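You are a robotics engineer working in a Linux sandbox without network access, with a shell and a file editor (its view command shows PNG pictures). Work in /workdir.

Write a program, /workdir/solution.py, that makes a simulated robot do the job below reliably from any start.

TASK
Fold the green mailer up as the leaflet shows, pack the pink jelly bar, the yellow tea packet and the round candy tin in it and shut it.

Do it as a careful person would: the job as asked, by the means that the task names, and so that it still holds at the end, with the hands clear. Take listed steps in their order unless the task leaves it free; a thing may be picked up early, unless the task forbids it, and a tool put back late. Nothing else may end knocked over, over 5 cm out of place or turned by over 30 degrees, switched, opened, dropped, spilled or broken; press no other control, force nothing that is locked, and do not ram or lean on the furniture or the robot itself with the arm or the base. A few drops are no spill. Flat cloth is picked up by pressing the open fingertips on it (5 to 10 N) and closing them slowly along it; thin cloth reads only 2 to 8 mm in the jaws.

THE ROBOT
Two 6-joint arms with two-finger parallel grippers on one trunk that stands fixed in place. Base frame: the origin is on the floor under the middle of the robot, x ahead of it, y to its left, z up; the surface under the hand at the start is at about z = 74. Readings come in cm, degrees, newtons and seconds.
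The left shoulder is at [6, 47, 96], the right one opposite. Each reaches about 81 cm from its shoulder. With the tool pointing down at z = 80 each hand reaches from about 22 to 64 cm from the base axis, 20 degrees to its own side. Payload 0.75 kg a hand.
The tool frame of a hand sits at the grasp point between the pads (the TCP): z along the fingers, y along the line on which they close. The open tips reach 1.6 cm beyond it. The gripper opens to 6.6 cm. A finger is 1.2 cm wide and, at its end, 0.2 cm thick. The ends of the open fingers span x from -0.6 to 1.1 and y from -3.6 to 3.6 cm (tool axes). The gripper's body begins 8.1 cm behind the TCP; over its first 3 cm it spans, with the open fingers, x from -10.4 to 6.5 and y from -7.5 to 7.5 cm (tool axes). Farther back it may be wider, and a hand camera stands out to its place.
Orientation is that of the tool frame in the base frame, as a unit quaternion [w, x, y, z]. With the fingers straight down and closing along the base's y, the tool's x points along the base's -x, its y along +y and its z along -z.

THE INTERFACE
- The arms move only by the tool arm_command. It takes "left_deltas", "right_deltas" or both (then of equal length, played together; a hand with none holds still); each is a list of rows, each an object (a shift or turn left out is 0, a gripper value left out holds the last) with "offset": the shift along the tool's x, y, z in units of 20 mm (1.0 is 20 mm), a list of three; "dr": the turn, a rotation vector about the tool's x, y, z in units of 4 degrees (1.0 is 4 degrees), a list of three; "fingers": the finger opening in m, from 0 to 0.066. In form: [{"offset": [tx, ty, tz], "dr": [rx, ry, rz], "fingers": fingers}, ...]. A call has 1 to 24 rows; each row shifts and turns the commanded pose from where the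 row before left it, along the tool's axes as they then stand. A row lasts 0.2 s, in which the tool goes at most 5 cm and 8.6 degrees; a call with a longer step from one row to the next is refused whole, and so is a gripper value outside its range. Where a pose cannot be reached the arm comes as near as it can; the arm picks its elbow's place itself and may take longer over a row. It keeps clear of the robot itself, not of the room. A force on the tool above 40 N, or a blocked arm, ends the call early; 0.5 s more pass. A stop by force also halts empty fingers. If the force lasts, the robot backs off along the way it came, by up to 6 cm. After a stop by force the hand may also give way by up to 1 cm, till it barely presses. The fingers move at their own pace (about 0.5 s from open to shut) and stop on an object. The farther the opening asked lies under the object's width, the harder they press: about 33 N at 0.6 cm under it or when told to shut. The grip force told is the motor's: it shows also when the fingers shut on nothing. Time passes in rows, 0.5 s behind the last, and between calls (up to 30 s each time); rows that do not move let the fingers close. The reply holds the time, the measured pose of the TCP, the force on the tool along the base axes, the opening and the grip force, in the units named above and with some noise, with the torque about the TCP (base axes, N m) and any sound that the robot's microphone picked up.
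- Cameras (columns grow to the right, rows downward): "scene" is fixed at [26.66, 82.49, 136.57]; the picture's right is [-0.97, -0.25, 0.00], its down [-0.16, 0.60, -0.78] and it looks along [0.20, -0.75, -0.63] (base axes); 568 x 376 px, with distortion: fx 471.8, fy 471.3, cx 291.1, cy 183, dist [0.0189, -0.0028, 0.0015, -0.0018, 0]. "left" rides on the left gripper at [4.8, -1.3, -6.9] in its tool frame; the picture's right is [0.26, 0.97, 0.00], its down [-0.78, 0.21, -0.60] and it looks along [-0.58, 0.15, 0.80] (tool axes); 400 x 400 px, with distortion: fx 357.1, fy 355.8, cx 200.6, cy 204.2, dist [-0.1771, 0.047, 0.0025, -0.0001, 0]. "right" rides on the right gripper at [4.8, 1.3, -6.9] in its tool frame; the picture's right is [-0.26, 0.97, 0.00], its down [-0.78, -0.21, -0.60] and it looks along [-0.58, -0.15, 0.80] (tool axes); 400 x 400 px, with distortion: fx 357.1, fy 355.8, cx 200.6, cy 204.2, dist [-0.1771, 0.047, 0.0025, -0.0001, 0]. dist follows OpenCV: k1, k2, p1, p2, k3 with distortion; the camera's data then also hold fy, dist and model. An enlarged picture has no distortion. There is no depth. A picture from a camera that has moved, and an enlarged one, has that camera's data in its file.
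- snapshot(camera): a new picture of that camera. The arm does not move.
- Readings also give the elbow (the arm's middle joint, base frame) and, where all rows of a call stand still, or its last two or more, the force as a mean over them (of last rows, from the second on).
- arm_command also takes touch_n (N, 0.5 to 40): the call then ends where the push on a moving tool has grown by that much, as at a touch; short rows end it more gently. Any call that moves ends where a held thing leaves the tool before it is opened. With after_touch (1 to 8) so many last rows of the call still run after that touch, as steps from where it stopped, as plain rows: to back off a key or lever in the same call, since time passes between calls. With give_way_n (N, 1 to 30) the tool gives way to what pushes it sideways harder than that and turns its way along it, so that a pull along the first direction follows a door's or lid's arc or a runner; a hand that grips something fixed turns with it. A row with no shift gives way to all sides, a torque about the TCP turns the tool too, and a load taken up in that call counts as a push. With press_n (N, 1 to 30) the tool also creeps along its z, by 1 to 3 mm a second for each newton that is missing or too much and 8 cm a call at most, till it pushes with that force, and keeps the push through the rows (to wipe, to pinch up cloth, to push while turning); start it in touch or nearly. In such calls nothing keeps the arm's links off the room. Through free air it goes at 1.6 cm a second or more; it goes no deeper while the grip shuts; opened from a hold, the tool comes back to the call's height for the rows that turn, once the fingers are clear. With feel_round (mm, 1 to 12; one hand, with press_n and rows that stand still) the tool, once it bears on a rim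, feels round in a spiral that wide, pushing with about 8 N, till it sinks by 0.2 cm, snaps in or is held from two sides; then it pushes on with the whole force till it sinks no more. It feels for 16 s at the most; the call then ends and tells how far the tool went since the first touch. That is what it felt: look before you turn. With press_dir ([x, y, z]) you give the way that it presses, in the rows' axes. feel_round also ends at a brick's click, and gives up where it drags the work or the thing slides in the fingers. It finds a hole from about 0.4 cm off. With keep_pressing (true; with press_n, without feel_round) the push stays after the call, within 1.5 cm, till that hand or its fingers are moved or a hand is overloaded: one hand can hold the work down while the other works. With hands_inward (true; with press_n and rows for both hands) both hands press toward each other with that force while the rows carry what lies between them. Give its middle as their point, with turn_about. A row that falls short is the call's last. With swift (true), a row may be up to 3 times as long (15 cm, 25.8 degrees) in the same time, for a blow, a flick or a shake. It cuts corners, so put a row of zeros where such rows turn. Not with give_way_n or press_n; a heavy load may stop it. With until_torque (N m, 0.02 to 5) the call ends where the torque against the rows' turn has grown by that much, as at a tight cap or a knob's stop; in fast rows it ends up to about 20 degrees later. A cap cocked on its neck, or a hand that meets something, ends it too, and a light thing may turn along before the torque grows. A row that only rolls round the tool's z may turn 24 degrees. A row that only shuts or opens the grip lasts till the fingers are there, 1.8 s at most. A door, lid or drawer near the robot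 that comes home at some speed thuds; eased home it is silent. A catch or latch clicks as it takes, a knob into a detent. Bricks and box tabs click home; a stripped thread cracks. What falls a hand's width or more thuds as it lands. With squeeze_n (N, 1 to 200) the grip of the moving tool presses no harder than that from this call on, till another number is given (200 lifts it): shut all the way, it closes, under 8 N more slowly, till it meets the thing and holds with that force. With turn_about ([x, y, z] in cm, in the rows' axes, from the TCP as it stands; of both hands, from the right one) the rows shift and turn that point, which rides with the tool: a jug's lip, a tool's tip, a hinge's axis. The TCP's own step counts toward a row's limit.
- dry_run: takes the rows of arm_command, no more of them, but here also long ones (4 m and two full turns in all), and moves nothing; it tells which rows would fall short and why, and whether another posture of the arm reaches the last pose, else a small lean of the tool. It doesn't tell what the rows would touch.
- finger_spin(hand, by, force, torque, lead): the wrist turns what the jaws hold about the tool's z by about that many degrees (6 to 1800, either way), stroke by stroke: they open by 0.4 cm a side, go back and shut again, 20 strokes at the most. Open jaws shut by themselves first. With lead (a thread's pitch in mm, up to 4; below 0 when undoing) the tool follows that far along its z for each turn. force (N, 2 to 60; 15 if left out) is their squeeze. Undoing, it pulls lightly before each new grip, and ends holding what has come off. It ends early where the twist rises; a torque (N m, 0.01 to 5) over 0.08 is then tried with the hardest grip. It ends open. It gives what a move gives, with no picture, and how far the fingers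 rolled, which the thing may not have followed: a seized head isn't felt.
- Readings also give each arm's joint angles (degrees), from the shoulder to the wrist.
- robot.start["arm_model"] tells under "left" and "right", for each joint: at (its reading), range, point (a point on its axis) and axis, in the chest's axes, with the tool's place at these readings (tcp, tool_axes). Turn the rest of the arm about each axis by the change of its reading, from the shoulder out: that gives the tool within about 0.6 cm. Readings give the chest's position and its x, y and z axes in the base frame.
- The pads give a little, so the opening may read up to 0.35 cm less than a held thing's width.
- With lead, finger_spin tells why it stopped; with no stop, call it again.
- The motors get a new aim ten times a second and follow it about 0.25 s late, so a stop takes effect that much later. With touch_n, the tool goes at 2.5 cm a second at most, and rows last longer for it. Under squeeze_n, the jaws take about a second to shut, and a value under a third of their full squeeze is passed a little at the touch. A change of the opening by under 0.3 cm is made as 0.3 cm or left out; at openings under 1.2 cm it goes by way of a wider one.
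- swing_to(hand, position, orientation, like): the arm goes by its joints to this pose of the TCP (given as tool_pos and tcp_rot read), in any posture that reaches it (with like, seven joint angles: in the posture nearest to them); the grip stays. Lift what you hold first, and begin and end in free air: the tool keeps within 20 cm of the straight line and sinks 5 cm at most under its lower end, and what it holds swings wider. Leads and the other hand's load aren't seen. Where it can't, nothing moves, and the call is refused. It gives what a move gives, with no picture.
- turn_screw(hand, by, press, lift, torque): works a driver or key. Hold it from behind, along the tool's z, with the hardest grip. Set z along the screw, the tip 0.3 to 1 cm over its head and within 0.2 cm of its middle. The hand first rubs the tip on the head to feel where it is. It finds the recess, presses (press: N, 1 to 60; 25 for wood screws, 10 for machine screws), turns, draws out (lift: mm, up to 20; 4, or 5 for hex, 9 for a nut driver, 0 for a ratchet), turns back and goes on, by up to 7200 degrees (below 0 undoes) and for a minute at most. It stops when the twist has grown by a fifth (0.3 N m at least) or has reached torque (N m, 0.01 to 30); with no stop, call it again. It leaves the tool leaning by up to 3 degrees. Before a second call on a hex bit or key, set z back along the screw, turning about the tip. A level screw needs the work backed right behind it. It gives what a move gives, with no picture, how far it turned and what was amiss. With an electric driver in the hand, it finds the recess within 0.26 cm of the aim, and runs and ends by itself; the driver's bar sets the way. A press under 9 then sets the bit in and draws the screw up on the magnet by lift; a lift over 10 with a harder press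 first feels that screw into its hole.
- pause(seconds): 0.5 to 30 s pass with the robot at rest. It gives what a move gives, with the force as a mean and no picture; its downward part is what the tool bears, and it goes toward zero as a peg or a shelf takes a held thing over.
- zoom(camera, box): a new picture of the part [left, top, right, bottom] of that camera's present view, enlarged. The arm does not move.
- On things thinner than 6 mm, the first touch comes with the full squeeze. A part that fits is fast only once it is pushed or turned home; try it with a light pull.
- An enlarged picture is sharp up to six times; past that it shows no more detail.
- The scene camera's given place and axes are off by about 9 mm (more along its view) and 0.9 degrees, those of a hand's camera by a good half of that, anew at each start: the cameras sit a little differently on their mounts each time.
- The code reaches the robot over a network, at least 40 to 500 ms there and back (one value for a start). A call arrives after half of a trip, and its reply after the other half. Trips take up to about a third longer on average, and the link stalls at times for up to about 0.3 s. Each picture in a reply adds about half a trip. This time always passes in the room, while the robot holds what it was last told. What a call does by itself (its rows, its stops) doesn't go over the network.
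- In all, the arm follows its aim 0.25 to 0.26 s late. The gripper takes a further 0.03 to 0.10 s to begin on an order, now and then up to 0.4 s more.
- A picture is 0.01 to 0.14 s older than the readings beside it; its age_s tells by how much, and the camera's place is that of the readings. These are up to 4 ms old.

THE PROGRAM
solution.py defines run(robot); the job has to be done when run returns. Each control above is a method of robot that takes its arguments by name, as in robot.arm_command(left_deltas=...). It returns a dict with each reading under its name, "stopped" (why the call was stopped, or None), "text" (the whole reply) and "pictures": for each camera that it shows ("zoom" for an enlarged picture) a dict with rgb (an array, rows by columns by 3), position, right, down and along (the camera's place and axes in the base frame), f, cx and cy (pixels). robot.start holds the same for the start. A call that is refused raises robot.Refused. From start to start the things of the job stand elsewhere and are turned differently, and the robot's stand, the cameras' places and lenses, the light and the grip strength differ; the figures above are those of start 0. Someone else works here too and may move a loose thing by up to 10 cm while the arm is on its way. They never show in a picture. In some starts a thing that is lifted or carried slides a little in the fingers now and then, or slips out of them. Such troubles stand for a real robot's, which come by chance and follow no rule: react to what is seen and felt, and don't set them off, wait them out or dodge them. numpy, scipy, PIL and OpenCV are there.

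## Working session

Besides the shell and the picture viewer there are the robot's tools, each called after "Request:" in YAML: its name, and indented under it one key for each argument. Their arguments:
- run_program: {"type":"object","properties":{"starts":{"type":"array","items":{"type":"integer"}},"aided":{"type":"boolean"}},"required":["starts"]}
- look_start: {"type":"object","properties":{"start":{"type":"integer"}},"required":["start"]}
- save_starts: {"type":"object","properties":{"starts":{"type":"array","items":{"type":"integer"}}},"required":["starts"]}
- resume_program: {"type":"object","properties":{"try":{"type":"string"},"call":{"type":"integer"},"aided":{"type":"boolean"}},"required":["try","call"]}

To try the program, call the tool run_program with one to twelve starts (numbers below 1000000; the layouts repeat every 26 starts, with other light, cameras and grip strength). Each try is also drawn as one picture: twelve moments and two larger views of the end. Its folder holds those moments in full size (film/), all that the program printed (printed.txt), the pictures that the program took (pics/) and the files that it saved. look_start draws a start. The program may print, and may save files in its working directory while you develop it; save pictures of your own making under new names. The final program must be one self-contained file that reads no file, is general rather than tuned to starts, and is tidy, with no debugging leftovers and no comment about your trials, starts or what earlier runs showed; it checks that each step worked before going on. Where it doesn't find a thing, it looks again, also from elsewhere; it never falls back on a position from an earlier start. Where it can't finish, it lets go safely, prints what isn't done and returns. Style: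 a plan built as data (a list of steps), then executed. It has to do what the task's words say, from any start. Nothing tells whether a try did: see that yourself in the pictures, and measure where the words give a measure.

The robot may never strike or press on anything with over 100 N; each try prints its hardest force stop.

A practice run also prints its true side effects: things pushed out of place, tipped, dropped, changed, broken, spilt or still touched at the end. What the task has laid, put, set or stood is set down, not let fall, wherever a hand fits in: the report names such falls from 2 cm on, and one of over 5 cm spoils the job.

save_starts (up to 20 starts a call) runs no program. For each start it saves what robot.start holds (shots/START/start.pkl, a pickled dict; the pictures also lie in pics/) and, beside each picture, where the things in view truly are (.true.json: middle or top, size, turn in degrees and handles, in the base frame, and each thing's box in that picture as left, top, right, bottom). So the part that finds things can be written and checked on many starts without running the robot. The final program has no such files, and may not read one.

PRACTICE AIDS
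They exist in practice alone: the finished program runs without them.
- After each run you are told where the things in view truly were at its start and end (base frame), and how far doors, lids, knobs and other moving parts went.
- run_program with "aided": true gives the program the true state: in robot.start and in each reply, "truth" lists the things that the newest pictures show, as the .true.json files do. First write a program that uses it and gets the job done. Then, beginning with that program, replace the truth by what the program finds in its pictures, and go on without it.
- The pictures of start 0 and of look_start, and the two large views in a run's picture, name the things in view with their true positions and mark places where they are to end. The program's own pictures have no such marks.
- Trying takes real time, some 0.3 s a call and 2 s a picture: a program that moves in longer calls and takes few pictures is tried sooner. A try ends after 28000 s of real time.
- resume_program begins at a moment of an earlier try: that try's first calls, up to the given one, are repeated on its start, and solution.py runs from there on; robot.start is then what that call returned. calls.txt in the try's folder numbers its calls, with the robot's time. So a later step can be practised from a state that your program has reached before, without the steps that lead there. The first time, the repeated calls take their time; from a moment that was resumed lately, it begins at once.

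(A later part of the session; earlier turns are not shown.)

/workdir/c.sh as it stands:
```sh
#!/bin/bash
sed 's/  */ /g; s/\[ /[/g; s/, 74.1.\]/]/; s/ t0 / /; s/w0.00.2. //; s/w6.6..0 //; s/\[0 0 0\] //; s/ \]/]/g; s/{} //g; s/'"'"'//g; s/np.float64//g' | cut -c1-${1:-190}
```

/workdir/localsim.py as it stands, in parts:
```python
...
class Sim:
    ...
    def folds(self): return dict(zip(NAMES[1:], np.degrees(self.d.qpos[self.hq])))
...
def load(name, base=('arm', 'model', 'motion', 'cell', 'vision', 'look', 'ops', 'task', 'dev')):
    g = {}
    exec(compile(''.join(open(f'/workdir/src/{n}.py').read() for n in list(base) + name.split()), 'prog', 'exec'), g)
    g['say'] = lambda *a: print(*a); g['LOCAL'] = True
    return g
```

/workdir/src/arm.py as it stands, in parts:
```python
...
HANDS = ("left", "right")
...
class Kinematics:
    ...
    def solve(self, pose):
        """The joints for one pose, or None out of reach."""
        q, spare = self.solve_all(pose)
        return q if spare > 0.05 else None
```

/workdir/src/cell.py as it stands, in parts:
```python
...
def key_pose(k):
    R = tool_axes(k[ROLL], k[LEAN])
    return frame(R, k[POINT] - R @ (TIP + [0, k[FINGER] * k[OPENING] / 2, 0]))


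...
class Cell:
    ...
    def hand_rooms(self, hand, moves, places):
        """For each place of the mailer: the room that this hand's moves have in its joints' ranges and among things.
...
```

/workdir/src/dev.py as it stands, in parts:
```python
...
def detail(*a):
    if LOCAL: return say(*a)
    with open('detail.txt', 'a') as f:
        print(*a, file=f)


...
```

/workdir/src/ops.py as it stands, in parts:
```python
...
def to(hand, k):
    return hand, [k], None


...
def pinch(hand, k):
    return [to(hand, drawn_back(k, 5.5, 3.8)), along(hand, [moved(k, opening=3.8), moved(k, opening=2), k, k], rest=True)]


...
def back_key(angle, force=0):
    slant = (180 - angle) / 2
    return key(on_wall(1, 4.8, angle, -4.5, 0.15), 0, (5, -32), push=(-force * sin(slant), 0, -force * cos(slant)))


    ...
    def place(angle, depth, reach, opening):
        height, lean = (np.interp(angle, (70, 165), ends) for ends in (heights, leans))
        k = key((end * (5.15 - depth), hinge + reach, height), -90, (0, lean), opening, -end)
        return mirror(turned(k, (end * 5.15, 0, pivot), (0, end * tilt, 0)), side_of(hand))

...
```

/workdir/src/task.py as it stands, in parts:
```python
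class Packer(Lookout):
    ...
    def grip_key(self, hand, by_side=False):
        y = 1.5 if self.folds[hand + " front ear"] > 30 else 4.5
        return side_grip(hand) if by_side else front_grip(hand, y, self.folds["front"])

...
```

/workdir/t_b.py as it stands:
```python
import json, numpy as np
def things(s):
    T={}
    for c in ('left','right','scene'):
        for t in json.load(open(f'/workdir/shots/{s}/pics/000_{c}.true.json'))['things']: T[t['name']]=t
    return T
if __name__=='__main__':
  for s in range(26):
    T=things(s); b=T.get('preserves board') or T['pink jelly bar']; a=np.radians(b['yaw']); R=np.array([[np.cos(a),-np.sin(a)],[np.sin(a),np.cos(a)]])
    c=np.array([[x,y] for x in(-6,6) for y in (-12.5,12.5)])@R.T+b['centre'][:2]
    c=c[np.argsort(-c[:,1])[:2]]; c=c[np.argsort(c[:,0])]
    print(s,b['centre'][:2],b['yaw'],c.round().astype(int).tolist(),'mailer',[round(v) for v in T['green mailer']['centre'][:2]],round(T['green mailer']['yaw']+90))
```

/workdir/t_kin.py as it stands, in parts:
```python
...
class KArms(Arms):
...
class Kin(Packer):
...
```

```bash
cd /workdir; cat > d.sh <<'E'
#!/bin/bash
# d.sh RUN step [first last lines] [width]
sed -n "/^== $2 /,/^== $(($2+1)) /p" /workdir/runs/$1*/detail.txt | grep -v -E '^(left|right)_|^chest|^ *$|^time|^stop|^picture|^==' | sed 's/\[\([0-9]*\)\.[0-9], \([0-9-]*\)\.[0-9], 74..\] \(-*[0-9]*\)\.0 /@\1,\2,\3 /; s/stopped in row \([0-9]*\).*no\(t\|\) [^w]*\(\[[^]]*\] \(w\|\[\)\)/row \1 \3/; s/^\([0-9]*\) [0-9.]* /\1 /' | /workdir/c.sh ${5:-150} | sed -n "${3:-1},${4:-200}p"
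E
chmod +x d.sh; for s in 0 6 7 22 14 4 1; do echo "# $s"; ./d.sh 061_start$s/ 1 2>/dev/null | head -0; ./d.sh "061_start$s" 1 >/dev/null 2>&1; done 2>&1 | head -0; sed -i 's#/workdir/runs/$1\*/detail.txt#/workdir/runs/$1/detail.txt#' d.sh; for s in 0 6 7 22 14 4 1; do echo "# $s"; ./d.sh 061_start$s 1 1 200 400| sed 's/stopped in row \([0-9]*\).*limit.*[a-z)] r \[/row \1 r [/' | grep -E ' (go|STOP.*) r|LOOK .front' | cut -c1-100 | head -9; done
```

```text
# 0
60 go r [-8.19 -10.06 0.41] [3 5 10] @44,21,-78 
63 go r [-7.99 -9.97 2.48] [7 13 -10] @41,17,-94 
74 go r [-10.44 -6.44 0.49] [-8 1 -2] @41,17,-94 
76 go r [-10.94 -6.33 0.36] [-20 -19 12] @41,17,-94 
77 go r [-11.01 -6.3 0.39] [-23 -24 13] @41,17,-94 
78 go r [-7.72 -6.93 4.53] [-9 -18 3] @41,17,-92 fw=16 
79 go r [-10.89 -6.33 5.21] [11 21 -7] @41,17,-92 fw=16 
85 LOOK (front,) moved [-0.27 0.07] 1.8 @41,17,-92 fw=17
# 6
59 go r [-0.22 -11.26 0.21] [-4 -4 7] @32,3,-98 
62 go r [0.11 -11.01 2.48] [6 4 -8] @32,4,-80 
71 go r [-0.24 -11.24 0.17] [6 6 9] @32,4,-80 
74 go r [-0.1 -10.97 2.51] [1 0 -9] @33,4,-79 
85 go r [-10.2 -6.22 0.35] w6.59/0 [-15 -4 -2] @34,5,-78 
87 go r [-10.66 -6.16 0.24] [-26 -12 14] @34,5,-78 
88 go r [-11.05 -6.16 0.24] w6.61/1 [-31 -16 17] @34,5,-78 
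89 go r [-8.62 -6.16 4.96] w6.59/0 [-21 -10 10] @34,5,-78 fw=55 
90 go r [-10.98 -6.26 5.19] w6.59/0 [11 10 -7] @34,5,-78 fw=24 
# 7
59 go r [-3.14 -16.9 0.3] [-13 1 11] @38,10,-57 
62 go r [-3.02 -17.13 2.4] [8 5 -10] @38,10,-81 
73 go r [-10.18 -6.3 0.41] [-12 -5 -1] @39,11,-80 fw=1 
75 go r [-10.66 -6.16 0.27] [-27 -19 11] @39,11,-80 
76 go r [-11.05 -6.05 0.24] [-30 -21 14] @39,11,-81 
77 go r [-8.55 -6.13 5.02] [-20 -11 8] @39,11,-80 fw=56 
78 go r [-10.86 -6.29 5.3] [13 13 -7] @39,11,-80 fw=24 
84 LOOK (front,) moved [-0.18 0.19] 0.8 @39,11,-80 fw=25
# 22
58 go r [2.83 -11.23 0.2] [-2 12 10] @29,9,-122 
61 go r [3.21 -10.96 2.74] [14 9 -6] @31,8,-87 
70 go r [-0.19 -11.21 0.17] [-6 -5 6] @31,8,-87 
73 go r [0.29 -10.95 2.75] [13 8 -8] @31,9,-78 
82 go r [-0.33 -11.18 0.13] [8 6 9] @31,9,-78 
85 go r [-0.02 -11.08 2.48] [0 0 -8] @32,9,-76 
96 go r [-10.48 -6.36 0.43] [-16 -5 -3] @32,9,-75 fw=1 
98 go r [-10.96 -6.25 0.22] [-30 -18 13] @32,9,-76 
99 go r [-11.06 -6.23 0.22] [-32 -18 16] @32,9,-76 
# 14
63 go r [-10.28 -6.29 0.37] w6.61/1 [-10 0 -3] @37,11,-80 
65 go r [-10.76 -6.25 0.24] w6.61/1 [-29 -18 13] @37,11,-80 
66 STOP row 2 r [-11.09 -6.22 0.23] [-2 -2 2] @37,11,-80 
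75 LOOK (front,) moved [-0.16 1.06] -0.4 @37,12,-81 
81 go r [-10.06 -6.31 0.3] [-15 -2 -3] @37,12,-80 fw=1 
83 go r [-10.49 -6.28 0.21] [-31 -19 12] @37,12,-80 
84 STOP row 2 r [-11.02 -6.3 0.21] [8 6 4] @37,12,-80 
93 LOOK (front,) moved [-0.21 1.08] 0.5 @37,13,-80 
99 go r [-10.51 -6.18 0.32] [-11 -2 -5] @38,13,-79 
# 4
62 go r [-10.41 -6.38 0.4] w6.60/1 [-18 -8 -2] @39,15,-78 fw=1 
64 STOP row 2 r [-10.87 -6.27 0.26] [-1 -1 0] @39,15,-78 
73 LOOK (front,) moved [0.03 0.96] 0.2 @38,16,-78 
77 go r [-0.07 -11.19 0.23] [-7 -2 11] @38,16,-78 
80 go r [-0.09 -11.1 2.39] [16 13 -8] @36,16,-79 
91 go r [-10.16 -6.23 0.61] w6.60/1 [-13 -3 -3] @37,16,-79 fw=3 
93 go r [-10.63 -6.16 0.28] w6.60/1 [-30 -18 11] @37,17,-79 
94 STOP row 2 r [-11.07 -6.16 0.25] [-5 -6 2] @37,17,-79 
103 LOOK (front,) moved [-0.14 1.15] 0.3 @37,17,-79 
# 1
59 go r [-0.2 -11.19 0.24] [1 4 9] @32,6,-99 
62 go r [-0.15 -10.79 2.31] w0.00/19 [-2 -1 -9] @32,7,-78 
71 go r [-0.23 -11.1 0.29] w0.00/18 [-8 -7 7] @32,7,-78 
74 go r [-0.09 -10.97 2.45] w0.00/19 [2 0 -9] @32,7,-74 
90 LOOK (front,) moved [0.04 0.51] -0.5 @32,7,-75 
94 go r [-0.14 -11.07 0.27] w0.00/18 [7 5 7] @32,7,-75 
97 go r [-0.02 -11.03 2.45] w0.00/18 [2 1 -8] @33,7,-73 
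108 go r [-9.84 -6.36 0.39] w6.59/0 [-17 -4 -1] @34,7,-72 fw=1 
110 go r [-10.31 -6.32 0.28] w6.61/1 [-25 -11 13] @34,7,-72 
```

```bash
cd /workdir; grep -E '^(11|1[5-9]) ' runs/061_start6/log.txt | cut -c1-120; ./d.sh 061_start6 11 7 16 140; echo; ./d.sh 061_start6 19 1 14 130;  echo; ./d.sh 061_start6 20 1 16 130
```

```text
11 [292] roll the left side wall in a x1 t=649 cpu=23 [41 -3  0] lo=90 lt=79 li=100
15 [364] fold the flap in x1 t=798 cpu=27 [44 -3  0] fl=57
16 [379] start the right wing's fold x1 t=818 cpu=27 [44 -3  0] rw=43
17 [387] fold the right wing in x1 t=835 cpu=28 [44 -2  1] rw=92
18 [396] start the left wing's fold x1 t=870 cpu=29 [44 -2  2] lw=43
19 [413] fold the left wing in x1 t=888 cpu=29 [44 -3  1] lw=92
297 to l [-0.24 21.9 2.15] [0 -1 3] @40,-3,-90 t1 bw=89 fw=89 lfe=90 low=25 lwt=1 rbe=89 rfe=89 riw=99 row=90 rwt=80 
298 go l [-0.58 9.43 9.44] [-10 11 1] @40,-3,-90 t1 bw=89 fw=89 lbe=91 lfe=90 liw=6 llw=11 low=82 lwt=6 rfe=89 riw=99 row=90 rwt=80 
299 go l [-0.48 3.84 5.7] w5.12/0 [-8 12 5] @40,-3,-91 bw=88 fw=88 lbe=91 lfe=90 liw=11 llw=11 low=90 lwt=82 rfe=89 riw=99 row=90 rwt=80 
300 go l [-0.37 5.34 1.56] w3.09/1 [-3 3 1] @40,-3,-91 bw=89 fw=88 lbe=91 lfe=90 liw=55 low=90 lwt=99 rfe=89 riw=99 row=90 rwt=80 
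301 go l [-0.75 7.49 2.17] w0.94/20 [9 -12 -13] @40,-3,-90 t2 fw=89 lbe=90 lfe=90 liw=111 low=90 lwt=69 rbe=89 rfe=89 riw=99 row=90 rwt=80 
302 go l [-0.85 7.61 2.54] w0.94/20 [14 -21 -14] @40,-3,-89 t3 fw=90 lbe=90 lfe=90 liw=111 low=90 lwt=69 rbe=89 rfe=89 riw=99 row=90 rwt=80 
303 go l [-0.98 7.6 1.85] w0.92/19 [2 -5 19] @40,-3,-88 t1 bw=89 fw=89 lbe=90 lfe=90 liw=111 low=90 lwt=70 rfe=89 riw=99 row=90 rwt=80 
304 go l [-0.23 7.21 1.95] w1.34/7 [-12 21 4] @40,-3,-91 t1 bw=89 fw=88 lbe=90 lfe=90 liw=109 low=90 lwt=69 rfe=89 riw=99 row=90 rwt=80 
305 go l [-0.78 7.37 2.56] w0.97/20 [8 -13 -12] @40,-3,-90 t1 bw=89 fw=88 lbe=90 lfe=90 liw=103 llw=11 low=90 lwt=77 rfe=89 riw=99 row=90 rw
306 go l [-0.84 7.45 2.82] w0.97/20 [15 -20 -13] @40,-3,-89 t2 fw=88 lbe=90 lfe=90 liw=104 llw=11 low=90 lwt=77 rfe=89 riw=99 row=90 rwt=80 

spot [43.78 -2.4 2.25] 5.6 0.0s {}
414 to l [4.97 12.58 10.36] [6 -2 -2] @43,-2,-88 bw=90 fw=90 lbe=90 llw=42 lwt=78 rbe=90 rfe=90 riw=100 rlw=92 row=90 rwt=81 
415 go l [3.41 9.29 10.99] [15 -6 -9] @43,-2,-88 bw=89 fw=90 lbe=90 llw=56 low=90 lwt=78 rbe=90 rfe=90 riw=100 rlw=92 row=90 rwt=8
416 go l [3.93 6.3 11.3] w3.32/0 [-13 11 6] @44,-2,-93 t2 fw=90 lbe=90 llw=94 lwt=78 l=-13 rbe=90 rfe=90 riw=99 rlw=92 row=90 rwt=
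417 go l [6.28 4.56 11.06] [-15 10 6] @44,-2,-92 bw=89 fw=90 lbe=89 llw=134 lwt=78 l=-21 rbe=90 rfe=90 riw=100 row=90 rwt=81 tf=55
418 go l [1.73 10.03 11.31] w6.05/0 [15 -8 -9] @44,-2,-90 bw=89 fw=90 lbe=90 llw=70 low=90 lwt=78 rbe=90 rfe=90 riw=100 rlw=92 row
421 LOOK (left wing,) moved [0.4 -0.28] -1.5 @43,-2,-90 bw=89 fw=90 liw=101 l=-14 rbe=90 rfe=90 riw=100 rlw=92 row=90 rwt=81

spot [37. 3. 30.] 2.5 0.1s {}
drag [44.19 -2.66 0.72] -> [37. 3. 30.]
423 dragged r [-0.87 -7.6 4.05] w0.84/33 [1 0 1] @36,3,-59 bw=89 fw=90 liw=101 lwt=78 l=-14 rbe=90 rfe=90 riw=100 rlw=92 row=90 rw
426 LOOK () moved [-0.33 0.33] 1.0 @36,3,-59 bw=89 fw=90 liw=101 lwt=78 l=-14 rbe=90 rfe=90 riw=100 rlw=92 row=90 rwt=80
427 to l [8.61 0.67 13.79] w5.54/0 [-1 1 0] @36,3,-59 bw=89 fw=90 llw=70 l=-14 rbe=90 rfe=90 riw=100 rlw=92 row=90 rwt=80 tf=54 
428 go l [3.65 0.33 12.91] w4.89/0 [7 -16 0] @36,3,-59 bw=90 fw=90 llw=70 l=14 rbe=90 rfe=90 riw=100 rlw=92 row=90 rwt=80 tf=79 
429 go l [2.59 0.25 12.76] w3.15/3 [3 -15 2] @36,3,-59 bw=90 fw=90 llw=70 l=19 rbe=90 rfe=90 riw=100 rlw=92 row=90 rwt=80 tf=121 
430 go r [-3.9 -8.18 8.17] w3.36/0 [12 5 -8] @36,3,-59 bw=89 fw=89 llw=71 lwt=80 l=19 rbe=90 rfe=89 riw=99 rlw=92 row=90 rwt=80 tf
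432 park right
433 go l [1.28 0.02 11.88] w3.23/6 [7 12 12] @36,2,-59 bw=91 fw=90 liw=84 llw=71 low=90 lwt=96 l=26 riw=99 rlw=92 rwt=80 tf=135 
434 go l [-0.32 0.16 9.75] w3.23/5 [8 13 11] @33,1,-61 t2 bw=91 fw=90 lbe=89 liw=83 llw=69 lwt=96 l=27 riw=99 rlw=92 rwt=80 tf=140
435 go l [-1.1 0.39 8.34] w4.85/0 [-1 -14 -4] @31,0,-63 bw=91 fw=90 lbe=90 liw=84 llw=69 low=90 lwt=95 l=8 rlw=92 rwt=80 tf=83 
436 go l [-1.09 0.08 7.79] w5.59/2 [4 0 35] @31,0,-63 bw=91 fw=90 lbe=90 liw=84 llw=69 lwt=95 l=-4 riw=99 rlw=92 rwt=80 tf=105 
437 go l [-1.61 0.59 9.54] w5.42/1 [2 1 -9] @30,0,-62 bw=90 fw=90 lbe=89 liw=84 llw=69 lwt=95 l=-2 riw=99 rlw=92 rwt=80 tf=77 
442 LOOK (lid,) moved [-5.58 2.44] -10.8 @30,2,-70 bw=91 fw=90 lbe=89 llw=69 low=90 lwt=95 l=3 rfe=90 riw=99 rlw=92 row=90 rwt=80 
TROUBLE Trouble(the lid panel stands at 3 degrees)
```

```bash
cd /workdir; ./d.sh 061_start21 6 1 22 150; echo; ./d.sh 061_start0 4 13 30 120;  ./d.sh 061_start0 5 6 14 120
```

```text
spot [41.44 14.81 -11.01] 4.1 0.0s {}
232 go r [-5.93 -7.6 7.18] w3.39/0 [6 19 -7] @42,14,-100 bw=83 fw=70 lfe=87 rbe=-16 rlw=1 
236 LOOK (front,) moved [0.34 0.1] 0.7 @42,14,-100 bw=82 fw=71 lbe=90 lfe=87 llw=10 rbe=-16 rlw=1
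237 to l [-7.19 4.69 6.98] w3.76/0 [4 -1 2] @42,14,-100 bw=83 fw=70 lbe=90 lfe=87 llw=10 
238 go l [-5.97 1.42 2.63] w0.20/29 [-5 2 1] @42,14,-100 bw=82 fw=70 lbe=90 lfe=87 llw=10 
240 LOOK () moved [0.14 -0.08] -0.3 @42,14,-100 bw=82 fw=70 lbe=90 lfe=87 llw=10
241 go l [-5.26 1.42 2.95] w0.20/29 [-5 0 2] @42,14,-101 t1 bw=82 fw=85 lbe=90 lfe=87 llw=10 
spot [41. 13.5 -4.] 2.3 0.2s {}
drag [41.92 14.75 -10.59] -> [41. 13.5 -4.]
242 dragged l [-5.43 1.48 3.] w0.20/29 [-1 0 1] @41,12,-94 t1 bw=82 fw=85 lbe=90 lfe=87 llw=10 
244 LOOK () moved [-0.07 -0.] -0.1 @41,12,-94 t1 bw=82 fw=85 lbe=90 lfe=87 llw=10
245 to r [9.22 -11.77 1.53] [-16 -14 6] @41,12,-94 t1 bw=82 fw=85 lbe=90 lfe=87 rbe=-16 rlw=1 
246 go r [2.5 -10.31 1.6] [-9 -13 5] @41,13,-94 t1 bw=92 fw=85 lbe=90 lfe=87 rbe=52 rlw=1 
247 go r [2.88 -6.95 2.27] w3.29/0 [-13 -16 8] @41,13,-93 t1 bw=81 fw=85 lbe=90 lfe=87 rbe=112 rlw=1 
248 go r [5.1 -5.61 2.41] w0.92/1 [-7 -10 6] @41,13,-92 t1 bw=79 fw=85 lbe=89 lfe=87 rbe=165 rlw=1 
249 go r [0.58 -11.02 2.09] w6.04/0 [14 15 -10] @41,13,-93 t1 bw=78 fw=85 lbe=89 lfe=87 rbe=90 rlw=1 
250 to r [-8.05 -12.58 1.5] [-4 -9 4] @41,13,-93 t1 bw=78 fw=86 lbe=89 lfe=87 rbe=90 
251 go r [-2.24 -9.98 1.66] [-11 -12 6] @41,13,-93 t1 bw=79 fw=86 lbe=89 lfe=87 rbe=90 rfe=59 rlw=1 
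252 go r [-2.48 -6.95 2.4] w3.36/0 [-6 -12 8] @41,13,-93 t1 bw=79 fw=86 lbe=89 lfe=87 rbe=90 rfe=30 rlw=1 
253 go r [-4.82 -5.52 2.48] w0.90/0 [1 0 4] @41,13,-93 bw=79 fw=86 lbe=89 lfe=87 rbe=90 rfe=11 
254 go r [-0.45 -10.94 1.72] w6.09/0 [8 12 -11] @41,13,-93 bw=79 fw=86 lbe=89 lfe=87 rbe=90 rfe=20 rlw=1 
257 LOOK (right front ear, right back ear) moved [-0.07 0.25] 0.9 @41,13,-93 bw=79 fw=86 lbe=89 lfe=87 llw=10 rbe=90 rfe=20

137 go l [14.27 3.82 8.91] [22 0 -9] @40,16,-107 t2 bw=49 llw=12 rfe=-1 
138 go l [-0.43 4.72 10.55] [7 -1 4] @39,16,-106 bw=117 fw=69 lfe=-1 llw=10 l=5 rfe=-1 
139 go l [-3.54 4.79 7.98] [7 -1 6] @39,16,-106 bw=136 fw=69 lfe=-1 llw=10 l=9 rfe=-1 
140 go r [-0.19 -15.64 2.5] [2 7 -8] @39,16,-106 bw=136 fw=69 lfe=-1 llw=10 l=9 rbe=-3 rfe=-1 
143 LOOK (back,) moved [-0.27 0.02] 0.2 @39,16,-106 bw=137 fw=69 lbe=-4 lfe=-1 llw=10 l=9
144 to r [3.45 -4.53 4.45] [3 6 2] @39,16,-106 bw=138 fw=69 lfe=-1 llw=10 l=9 rbe=-4 rfe=-1 
145 go r [2.08 -4.53 3.61] [11 25 -5] @39,16,-107 bw=138 fw=69 lfe=-1 llw=10 l=8 rbe=-4 rfe=-1 
146 go r [1.43 -4.69 3.24] [4 5 8] @39,16,-109 bw=139 fw=68 lfe=-1 llw=10 l=3 rbe=-6 rfe=-1 
147 go r [1.33 -4.7 3.1] [8 13 10] @39,16,-109 bw=142 fw=68 lfe=-1 llw=10 l=2 rbe=-10 rfe=-1 
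148 go r [1.13 -4.74 2.97] [1 -3 12] @38,16,-110 bw=144 fw=68 lfe=-1 llw=10 l=2 rbe=-15 rfe=-1 
149 go r [1.03 -4.75 2.81] [10 18 15] @38,16,-110 bw=146 fw=68 lfe=-1 llw=10 l=2 rbe=-19 rfe=-1 
150 go r [0.82 -4.84 2.7] [0 -9 16] @38,16,-109 bw=147 fw=68 lfe=-1 llw=10 rbe=-24 rfe=-1 
151 go r [0.78 -4.86 2.64] [-2 -14 19] @38,16,-109 bw=148 fw=68 lfe=-1 llw=10 rbe=-28 rfe=-1 
152 go r [0.71 -4.86 2.5] [12 19 21] @38,16,-109 bw=150 fw=68 lfe=-1 llw=10 l=-3 rbe=-31 rfe=-1 
153 go r [0.63 -4.85 2.41] [10 17 22] @38,16,-109 bw=151 fw=68 lfe=-1 llw=10 l=-5 rbe=-37 rfe=-1 
154 go r [0.59 -4.86 2.31] [4 2 23] @38,16,-109 bw=153 fw=68 lfe=-1 llw=10 l=-8 rbe=-45 rfe=-1 
155 go r [0.44 -4.89 2.13] [-3 -14 25] @38,16,-109 bw=156 fw=68 lfe=-1 llw=10 l=-11 rbe=-54 rfe=-1 
156 go r [0.33 -4.95 1.81] [4 10 24] @38,16,-109 bw=160 fw=68 lfe=-1 llw=10 l=-17 rbe=-67 rfe=-1 tf=-1 
drag [38.72 17.01 -18.47] -> [41. 16.5 -10.]
172 dragged r [-5.94 -4.55 2.34] w0.17/33 [0 1 0] @41,16,-100 bw=91 fw=68 lfe=-1 l=-2 rbe=-34 rfe=-1 
173 go r [-7.44 -7.69 6.3] w3.39/0 [4 17 -7] @41,16,-100 bw=91 fw=68 lfe=-1 l=-2 rbe=-34 rfe=-1 tf=-1 
177 LOOK (front,) moved [-0.04 -0.04] -0.2 @41,16,-100 bw=90 fw=68 lfe=-1 llw=10 l=-2 rbe=-34 rfe=-1 tf=-1
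178 to r [-7.66 -7.61 6.72] w3.78/0 [1 6 3] @41,16,-100 bw=91 fw=68 lfe=-1 l=-2 rbe=-34 rfe=-1 tf=-1 
179 go r [-6.03 -4.42 2.62] w0.17/33 [0 1 2] @41,16,-100 bw=91 fw=68 lfe=-1 l=-2 rbe=-34 rfe=-1 
181 LOOK () moved [0.02 0.03] -0.2 @41,16,-100 bw=91 fw=68 lfe=-1 l=-2 rbe=-34 rfe=-1
182 go r [-5.07 -4.45 2.87] w0.17/32 [-4 -12 2] @41,16,-100 bw=90 fw=86 lfe=-1 l=-2 rbe=-34 rfe=-1 
spot [41.04 16.62 -10.46] 2.2 0.0s {}
```

```bash
cd /workdir; cat > t_st.py <<'P'
from devlib import *
import t_kin
def state(run,n):
    st,arms,_=pickle.load(open(f'runs/{run}/state{n}.pkl','rb'))
    lay=int(run.split('start')[1])%26
    c=t_kin.Kin(lay,np.random.default_rng(0)); c.robot.start=pickle.load(open(f'runs/{run}/start.pkl','rb')); c.arms=t_kin.KArms(c.robot); c.arms.c=c
    c.T=t_kin.things(lay)
    c.__dict__.update({k:v for k,v in st.items()})
    for h in HANDS: c.arms[h].__dict__.update(arms[h])
    return c
def rows(c,h,moves,p=None):
    return dict(zip('reach j2 roll pitch body leaflet board'.split()+['edge','dig']*99,c.hand_rooms(h,moves,(c.place() if p is None else np.array(p,float))[None])[:,0].round(1).tolist()))
if __name__=='__main__':
  for run,n in (('061_start3',5),('061_start4',5)):
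    c=state(run,n); print(run,c.place(),c.folds['front'],c.table_x,c.leaflet_x)
    for h in HANDS:
        print(h,rows(c,h,pinch(h,c.grip_key(h))),np.degrees(c.arms[h].kin.solve(c.box@key_pose(c.grip_key(h)))).round())
  c=state('061_start17',4); print(c.place(),rows(c,'right',[to("right", back_key(a)) for a in (112,125,160)],(37,18,-3)),np.degrees(c.arms['right'].offset))
P
python t_st.py; ./d.sh 061_start4 5 1 12 150;  ./d.sh 061_start3 5 1 3 150; ./d.sh 061_start17 4 1 16 150 | grep -E 'spot|LOOK|REACH|drag '; ./d.sh 061_start14 14 1 12 150;./d.sh 061_start14 6 1 8 150
```

```text
061_start3 [ 37.81  16.85 -15.39] 68.0561002740398 26.25 66.5
left {'reach': 22.2, 'j2': 23.4, 'roll': -0.9, 'pitch': 8.0, 'body': 4.6, 'leaflet': 30.5, 'board': 28.4} [ -24.   22.  140. -104.   32. -173.]
right {'reach': 4.1, 'j2': 7.4, 'roll': 25.3, 'pitch': 5.5, 'body': -0.7, 'leaflet': 34.8, 'board': 14.3} [ 74.  54.  68. -41.  27.  24.]
061_start4 [37.65 11.68  2.84] 67.13533016549955 21.25 64.5
left {'reach': 22.2, 'j2': 23.3, 'roll': 0.9, 'pitch': 2.8, 'body': 1.0, 'leaflet': 32.1, 'board': 29.0} [ -47.   22.  140. -162.   23. -152.]
right {'reach': 9.2, 'j2': 13.6, 'roll': 29.2, 'pitch': -2.1, 'body': 1.7, 'leaflet': 31.3, 'board': 7.6} [ 65.  42.  93. -10.   4. -25.]
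[34.49 18.9  12.45] {'reach': -0.6, 'j2': -2.6, 'roll': 23.5, 'pitch': 13.9, 'body': 13.3, 'leaflet': 13.2, 'board': 6.0} [-0.25  0.15  0.14 -0.49  0.22 -1.7 ]
spot [38. 12. 20.] 2.4 0.1s {}
220 to l [-8.02 7.69 6.66] w3.75/0 [-1 -1 1] @37,11,-87 bw=90 fw=68 lbe=-23 llw=11 l=1 
221 go l [-5.98 4.27 2.76] w0.19/33 [0 -3 3] @38,11,-87 t1 bw=89 fw=66 lbe=-23 llw=11 l=1 
223 LOOK () moved [0.37 -0.09] -0.2 @38,11,-87 t1 bw=89 fw=66 lbe=-23 llw=11 l=1
spot [43. 6. 60.] 2.2 0.1s {}
drag [38.02 11.6 2.6] -> [43. 6. 60.]
TROUBLE Stopped(a hand fell short)
232 LOOK (left front ear, left back ear) moved [0.61 -0.35] 4.2 @38,11,-83 bw=87 fw=65 lbe=-23 llw=11 l=1
spot [40. 12. 20.] 2.2 0.1s {}
232 REACH left [28.86 18.59 82.02] Trouble(the left hand does not reach)
TROUBLE Trouble(the left hand does not reach)
237 LOOK (left front ear, left back ear) moved [0. 0.] -0.0 @38,11,-83 bw=87 fw=65 lbe=-23 llw=11 l=1
spot [40. 19.5 -4.] 2.7 0.1s {}
229 REACH right [27.47 10.96 82.21] Trouble(the right hand does not reach)
TROUBLE Trouble(the right hand does not reach)
spot [34. 18. -14.] 0.2 0.1s {roll: 0.5} {board: 0.7, pitch: 0.2} {board: 0.4}
185 LOOK () moved [-0.04 0.14] -0.1 @34,19,-77 t1 bw=39 fw=68
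spot [38. 19.5 -14.] -0.1 0.2s {pitch: 0.9, j2: 0.3, board: 0.1, reach: -0.0, body: -0.1} {}
drag [34.42 19.03 12.34] -> [38. 19.5 -14.]
192 LOOK (front,) moved [-0.02 -0.05] 0.4 @37,20,-103 bw=39 fw=69
spot [41.3 -4.45 -10.22] 3.1 0.0s {}
399 ITEM candy tin False [([52.4, -29.4, 75.8], 71.0)]
401 ITEM candy tin False [([52.4, -29.4, 75.8], 71.0)]
403 ITEM candy tin False [([52.4, -29.4, 75.8], 71.0)]
405 ITEM candy tin (array([53.3, -29.1, 74.9]), 0) [([52.4, -29.4, 75.8], 71.0)]
407 ITEM candy tin (array([53.4, -29. , 74.9]), 0) [([52.4, -29.4, 75.8], 71.0)]
413 LOOK () moved [0.2 -0.03] -0.5 @40,-4,-101 bw=89 fw=92 llw=11 l=-15 rbe=89 rfe=89 riw=98 row=90 rwt=81 tf=-1
414 to r [16.42 -21.65 4.63] w1.68/0 [-8 -7 4] @40,-4,-101 bw=89 fw=92 llw=11 l=-15 rbe=89 rfe=89 riw=98 row=90 rwt=81 tf=-1 
TROUBLE Trouble(the candy tin is not in the hand)
420 LOOK () moved [0. 0.] -0.0 @40,-4,-101 bw=88 fw=92 llw=11 lwt=80 l=-15 rbe=89 rfe=89 riw=98 row=90 rwt=81 tf=-1
spot [41.49 -4.52 -10.73] 3.4 0.0s {}
422 ITEM candy tin (array([53. , -29.3, 74.9]), 0) [([52.1, -29.6, 75.8], 67.0)]
spot [40.98 16.58 -13.4] 3.2 0.0s {}
238 go r [-5.81 -7.8 6.74] w3.39/0 [7 22 -6] @40,16,-103 bw=86 fw=70 lfe=88 l=-3 rbe=-32 tf=-1 
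242 LOOK (front,) moved [0.2 0.05] 0.7 @40,16,-103 bw=86 fw=69 lbe=88 lfe=88 llw=11 l=-3 rbe=-32 tf=-1
243 to l [-7.77 4.73 6.8] w3.78/0 [-1 1 0] @40,16,-103 bw=86 fw=70 lbe=88 lfe=88 llw=11 l=-3 tf=-1 
244 STOP a hand fell short l [-6.66 2.66 4.37] w3.78/0 [-8 5 6] @40,16,-103 bw=86 fw=70 lbe=88 lfe=88 llw=11 l=-3 
0, 3.7, -0.3]
left joints allow a turn about the tools z of: [0.0, -350.0]
TROUBLE Stopped(a hand fell short)
```

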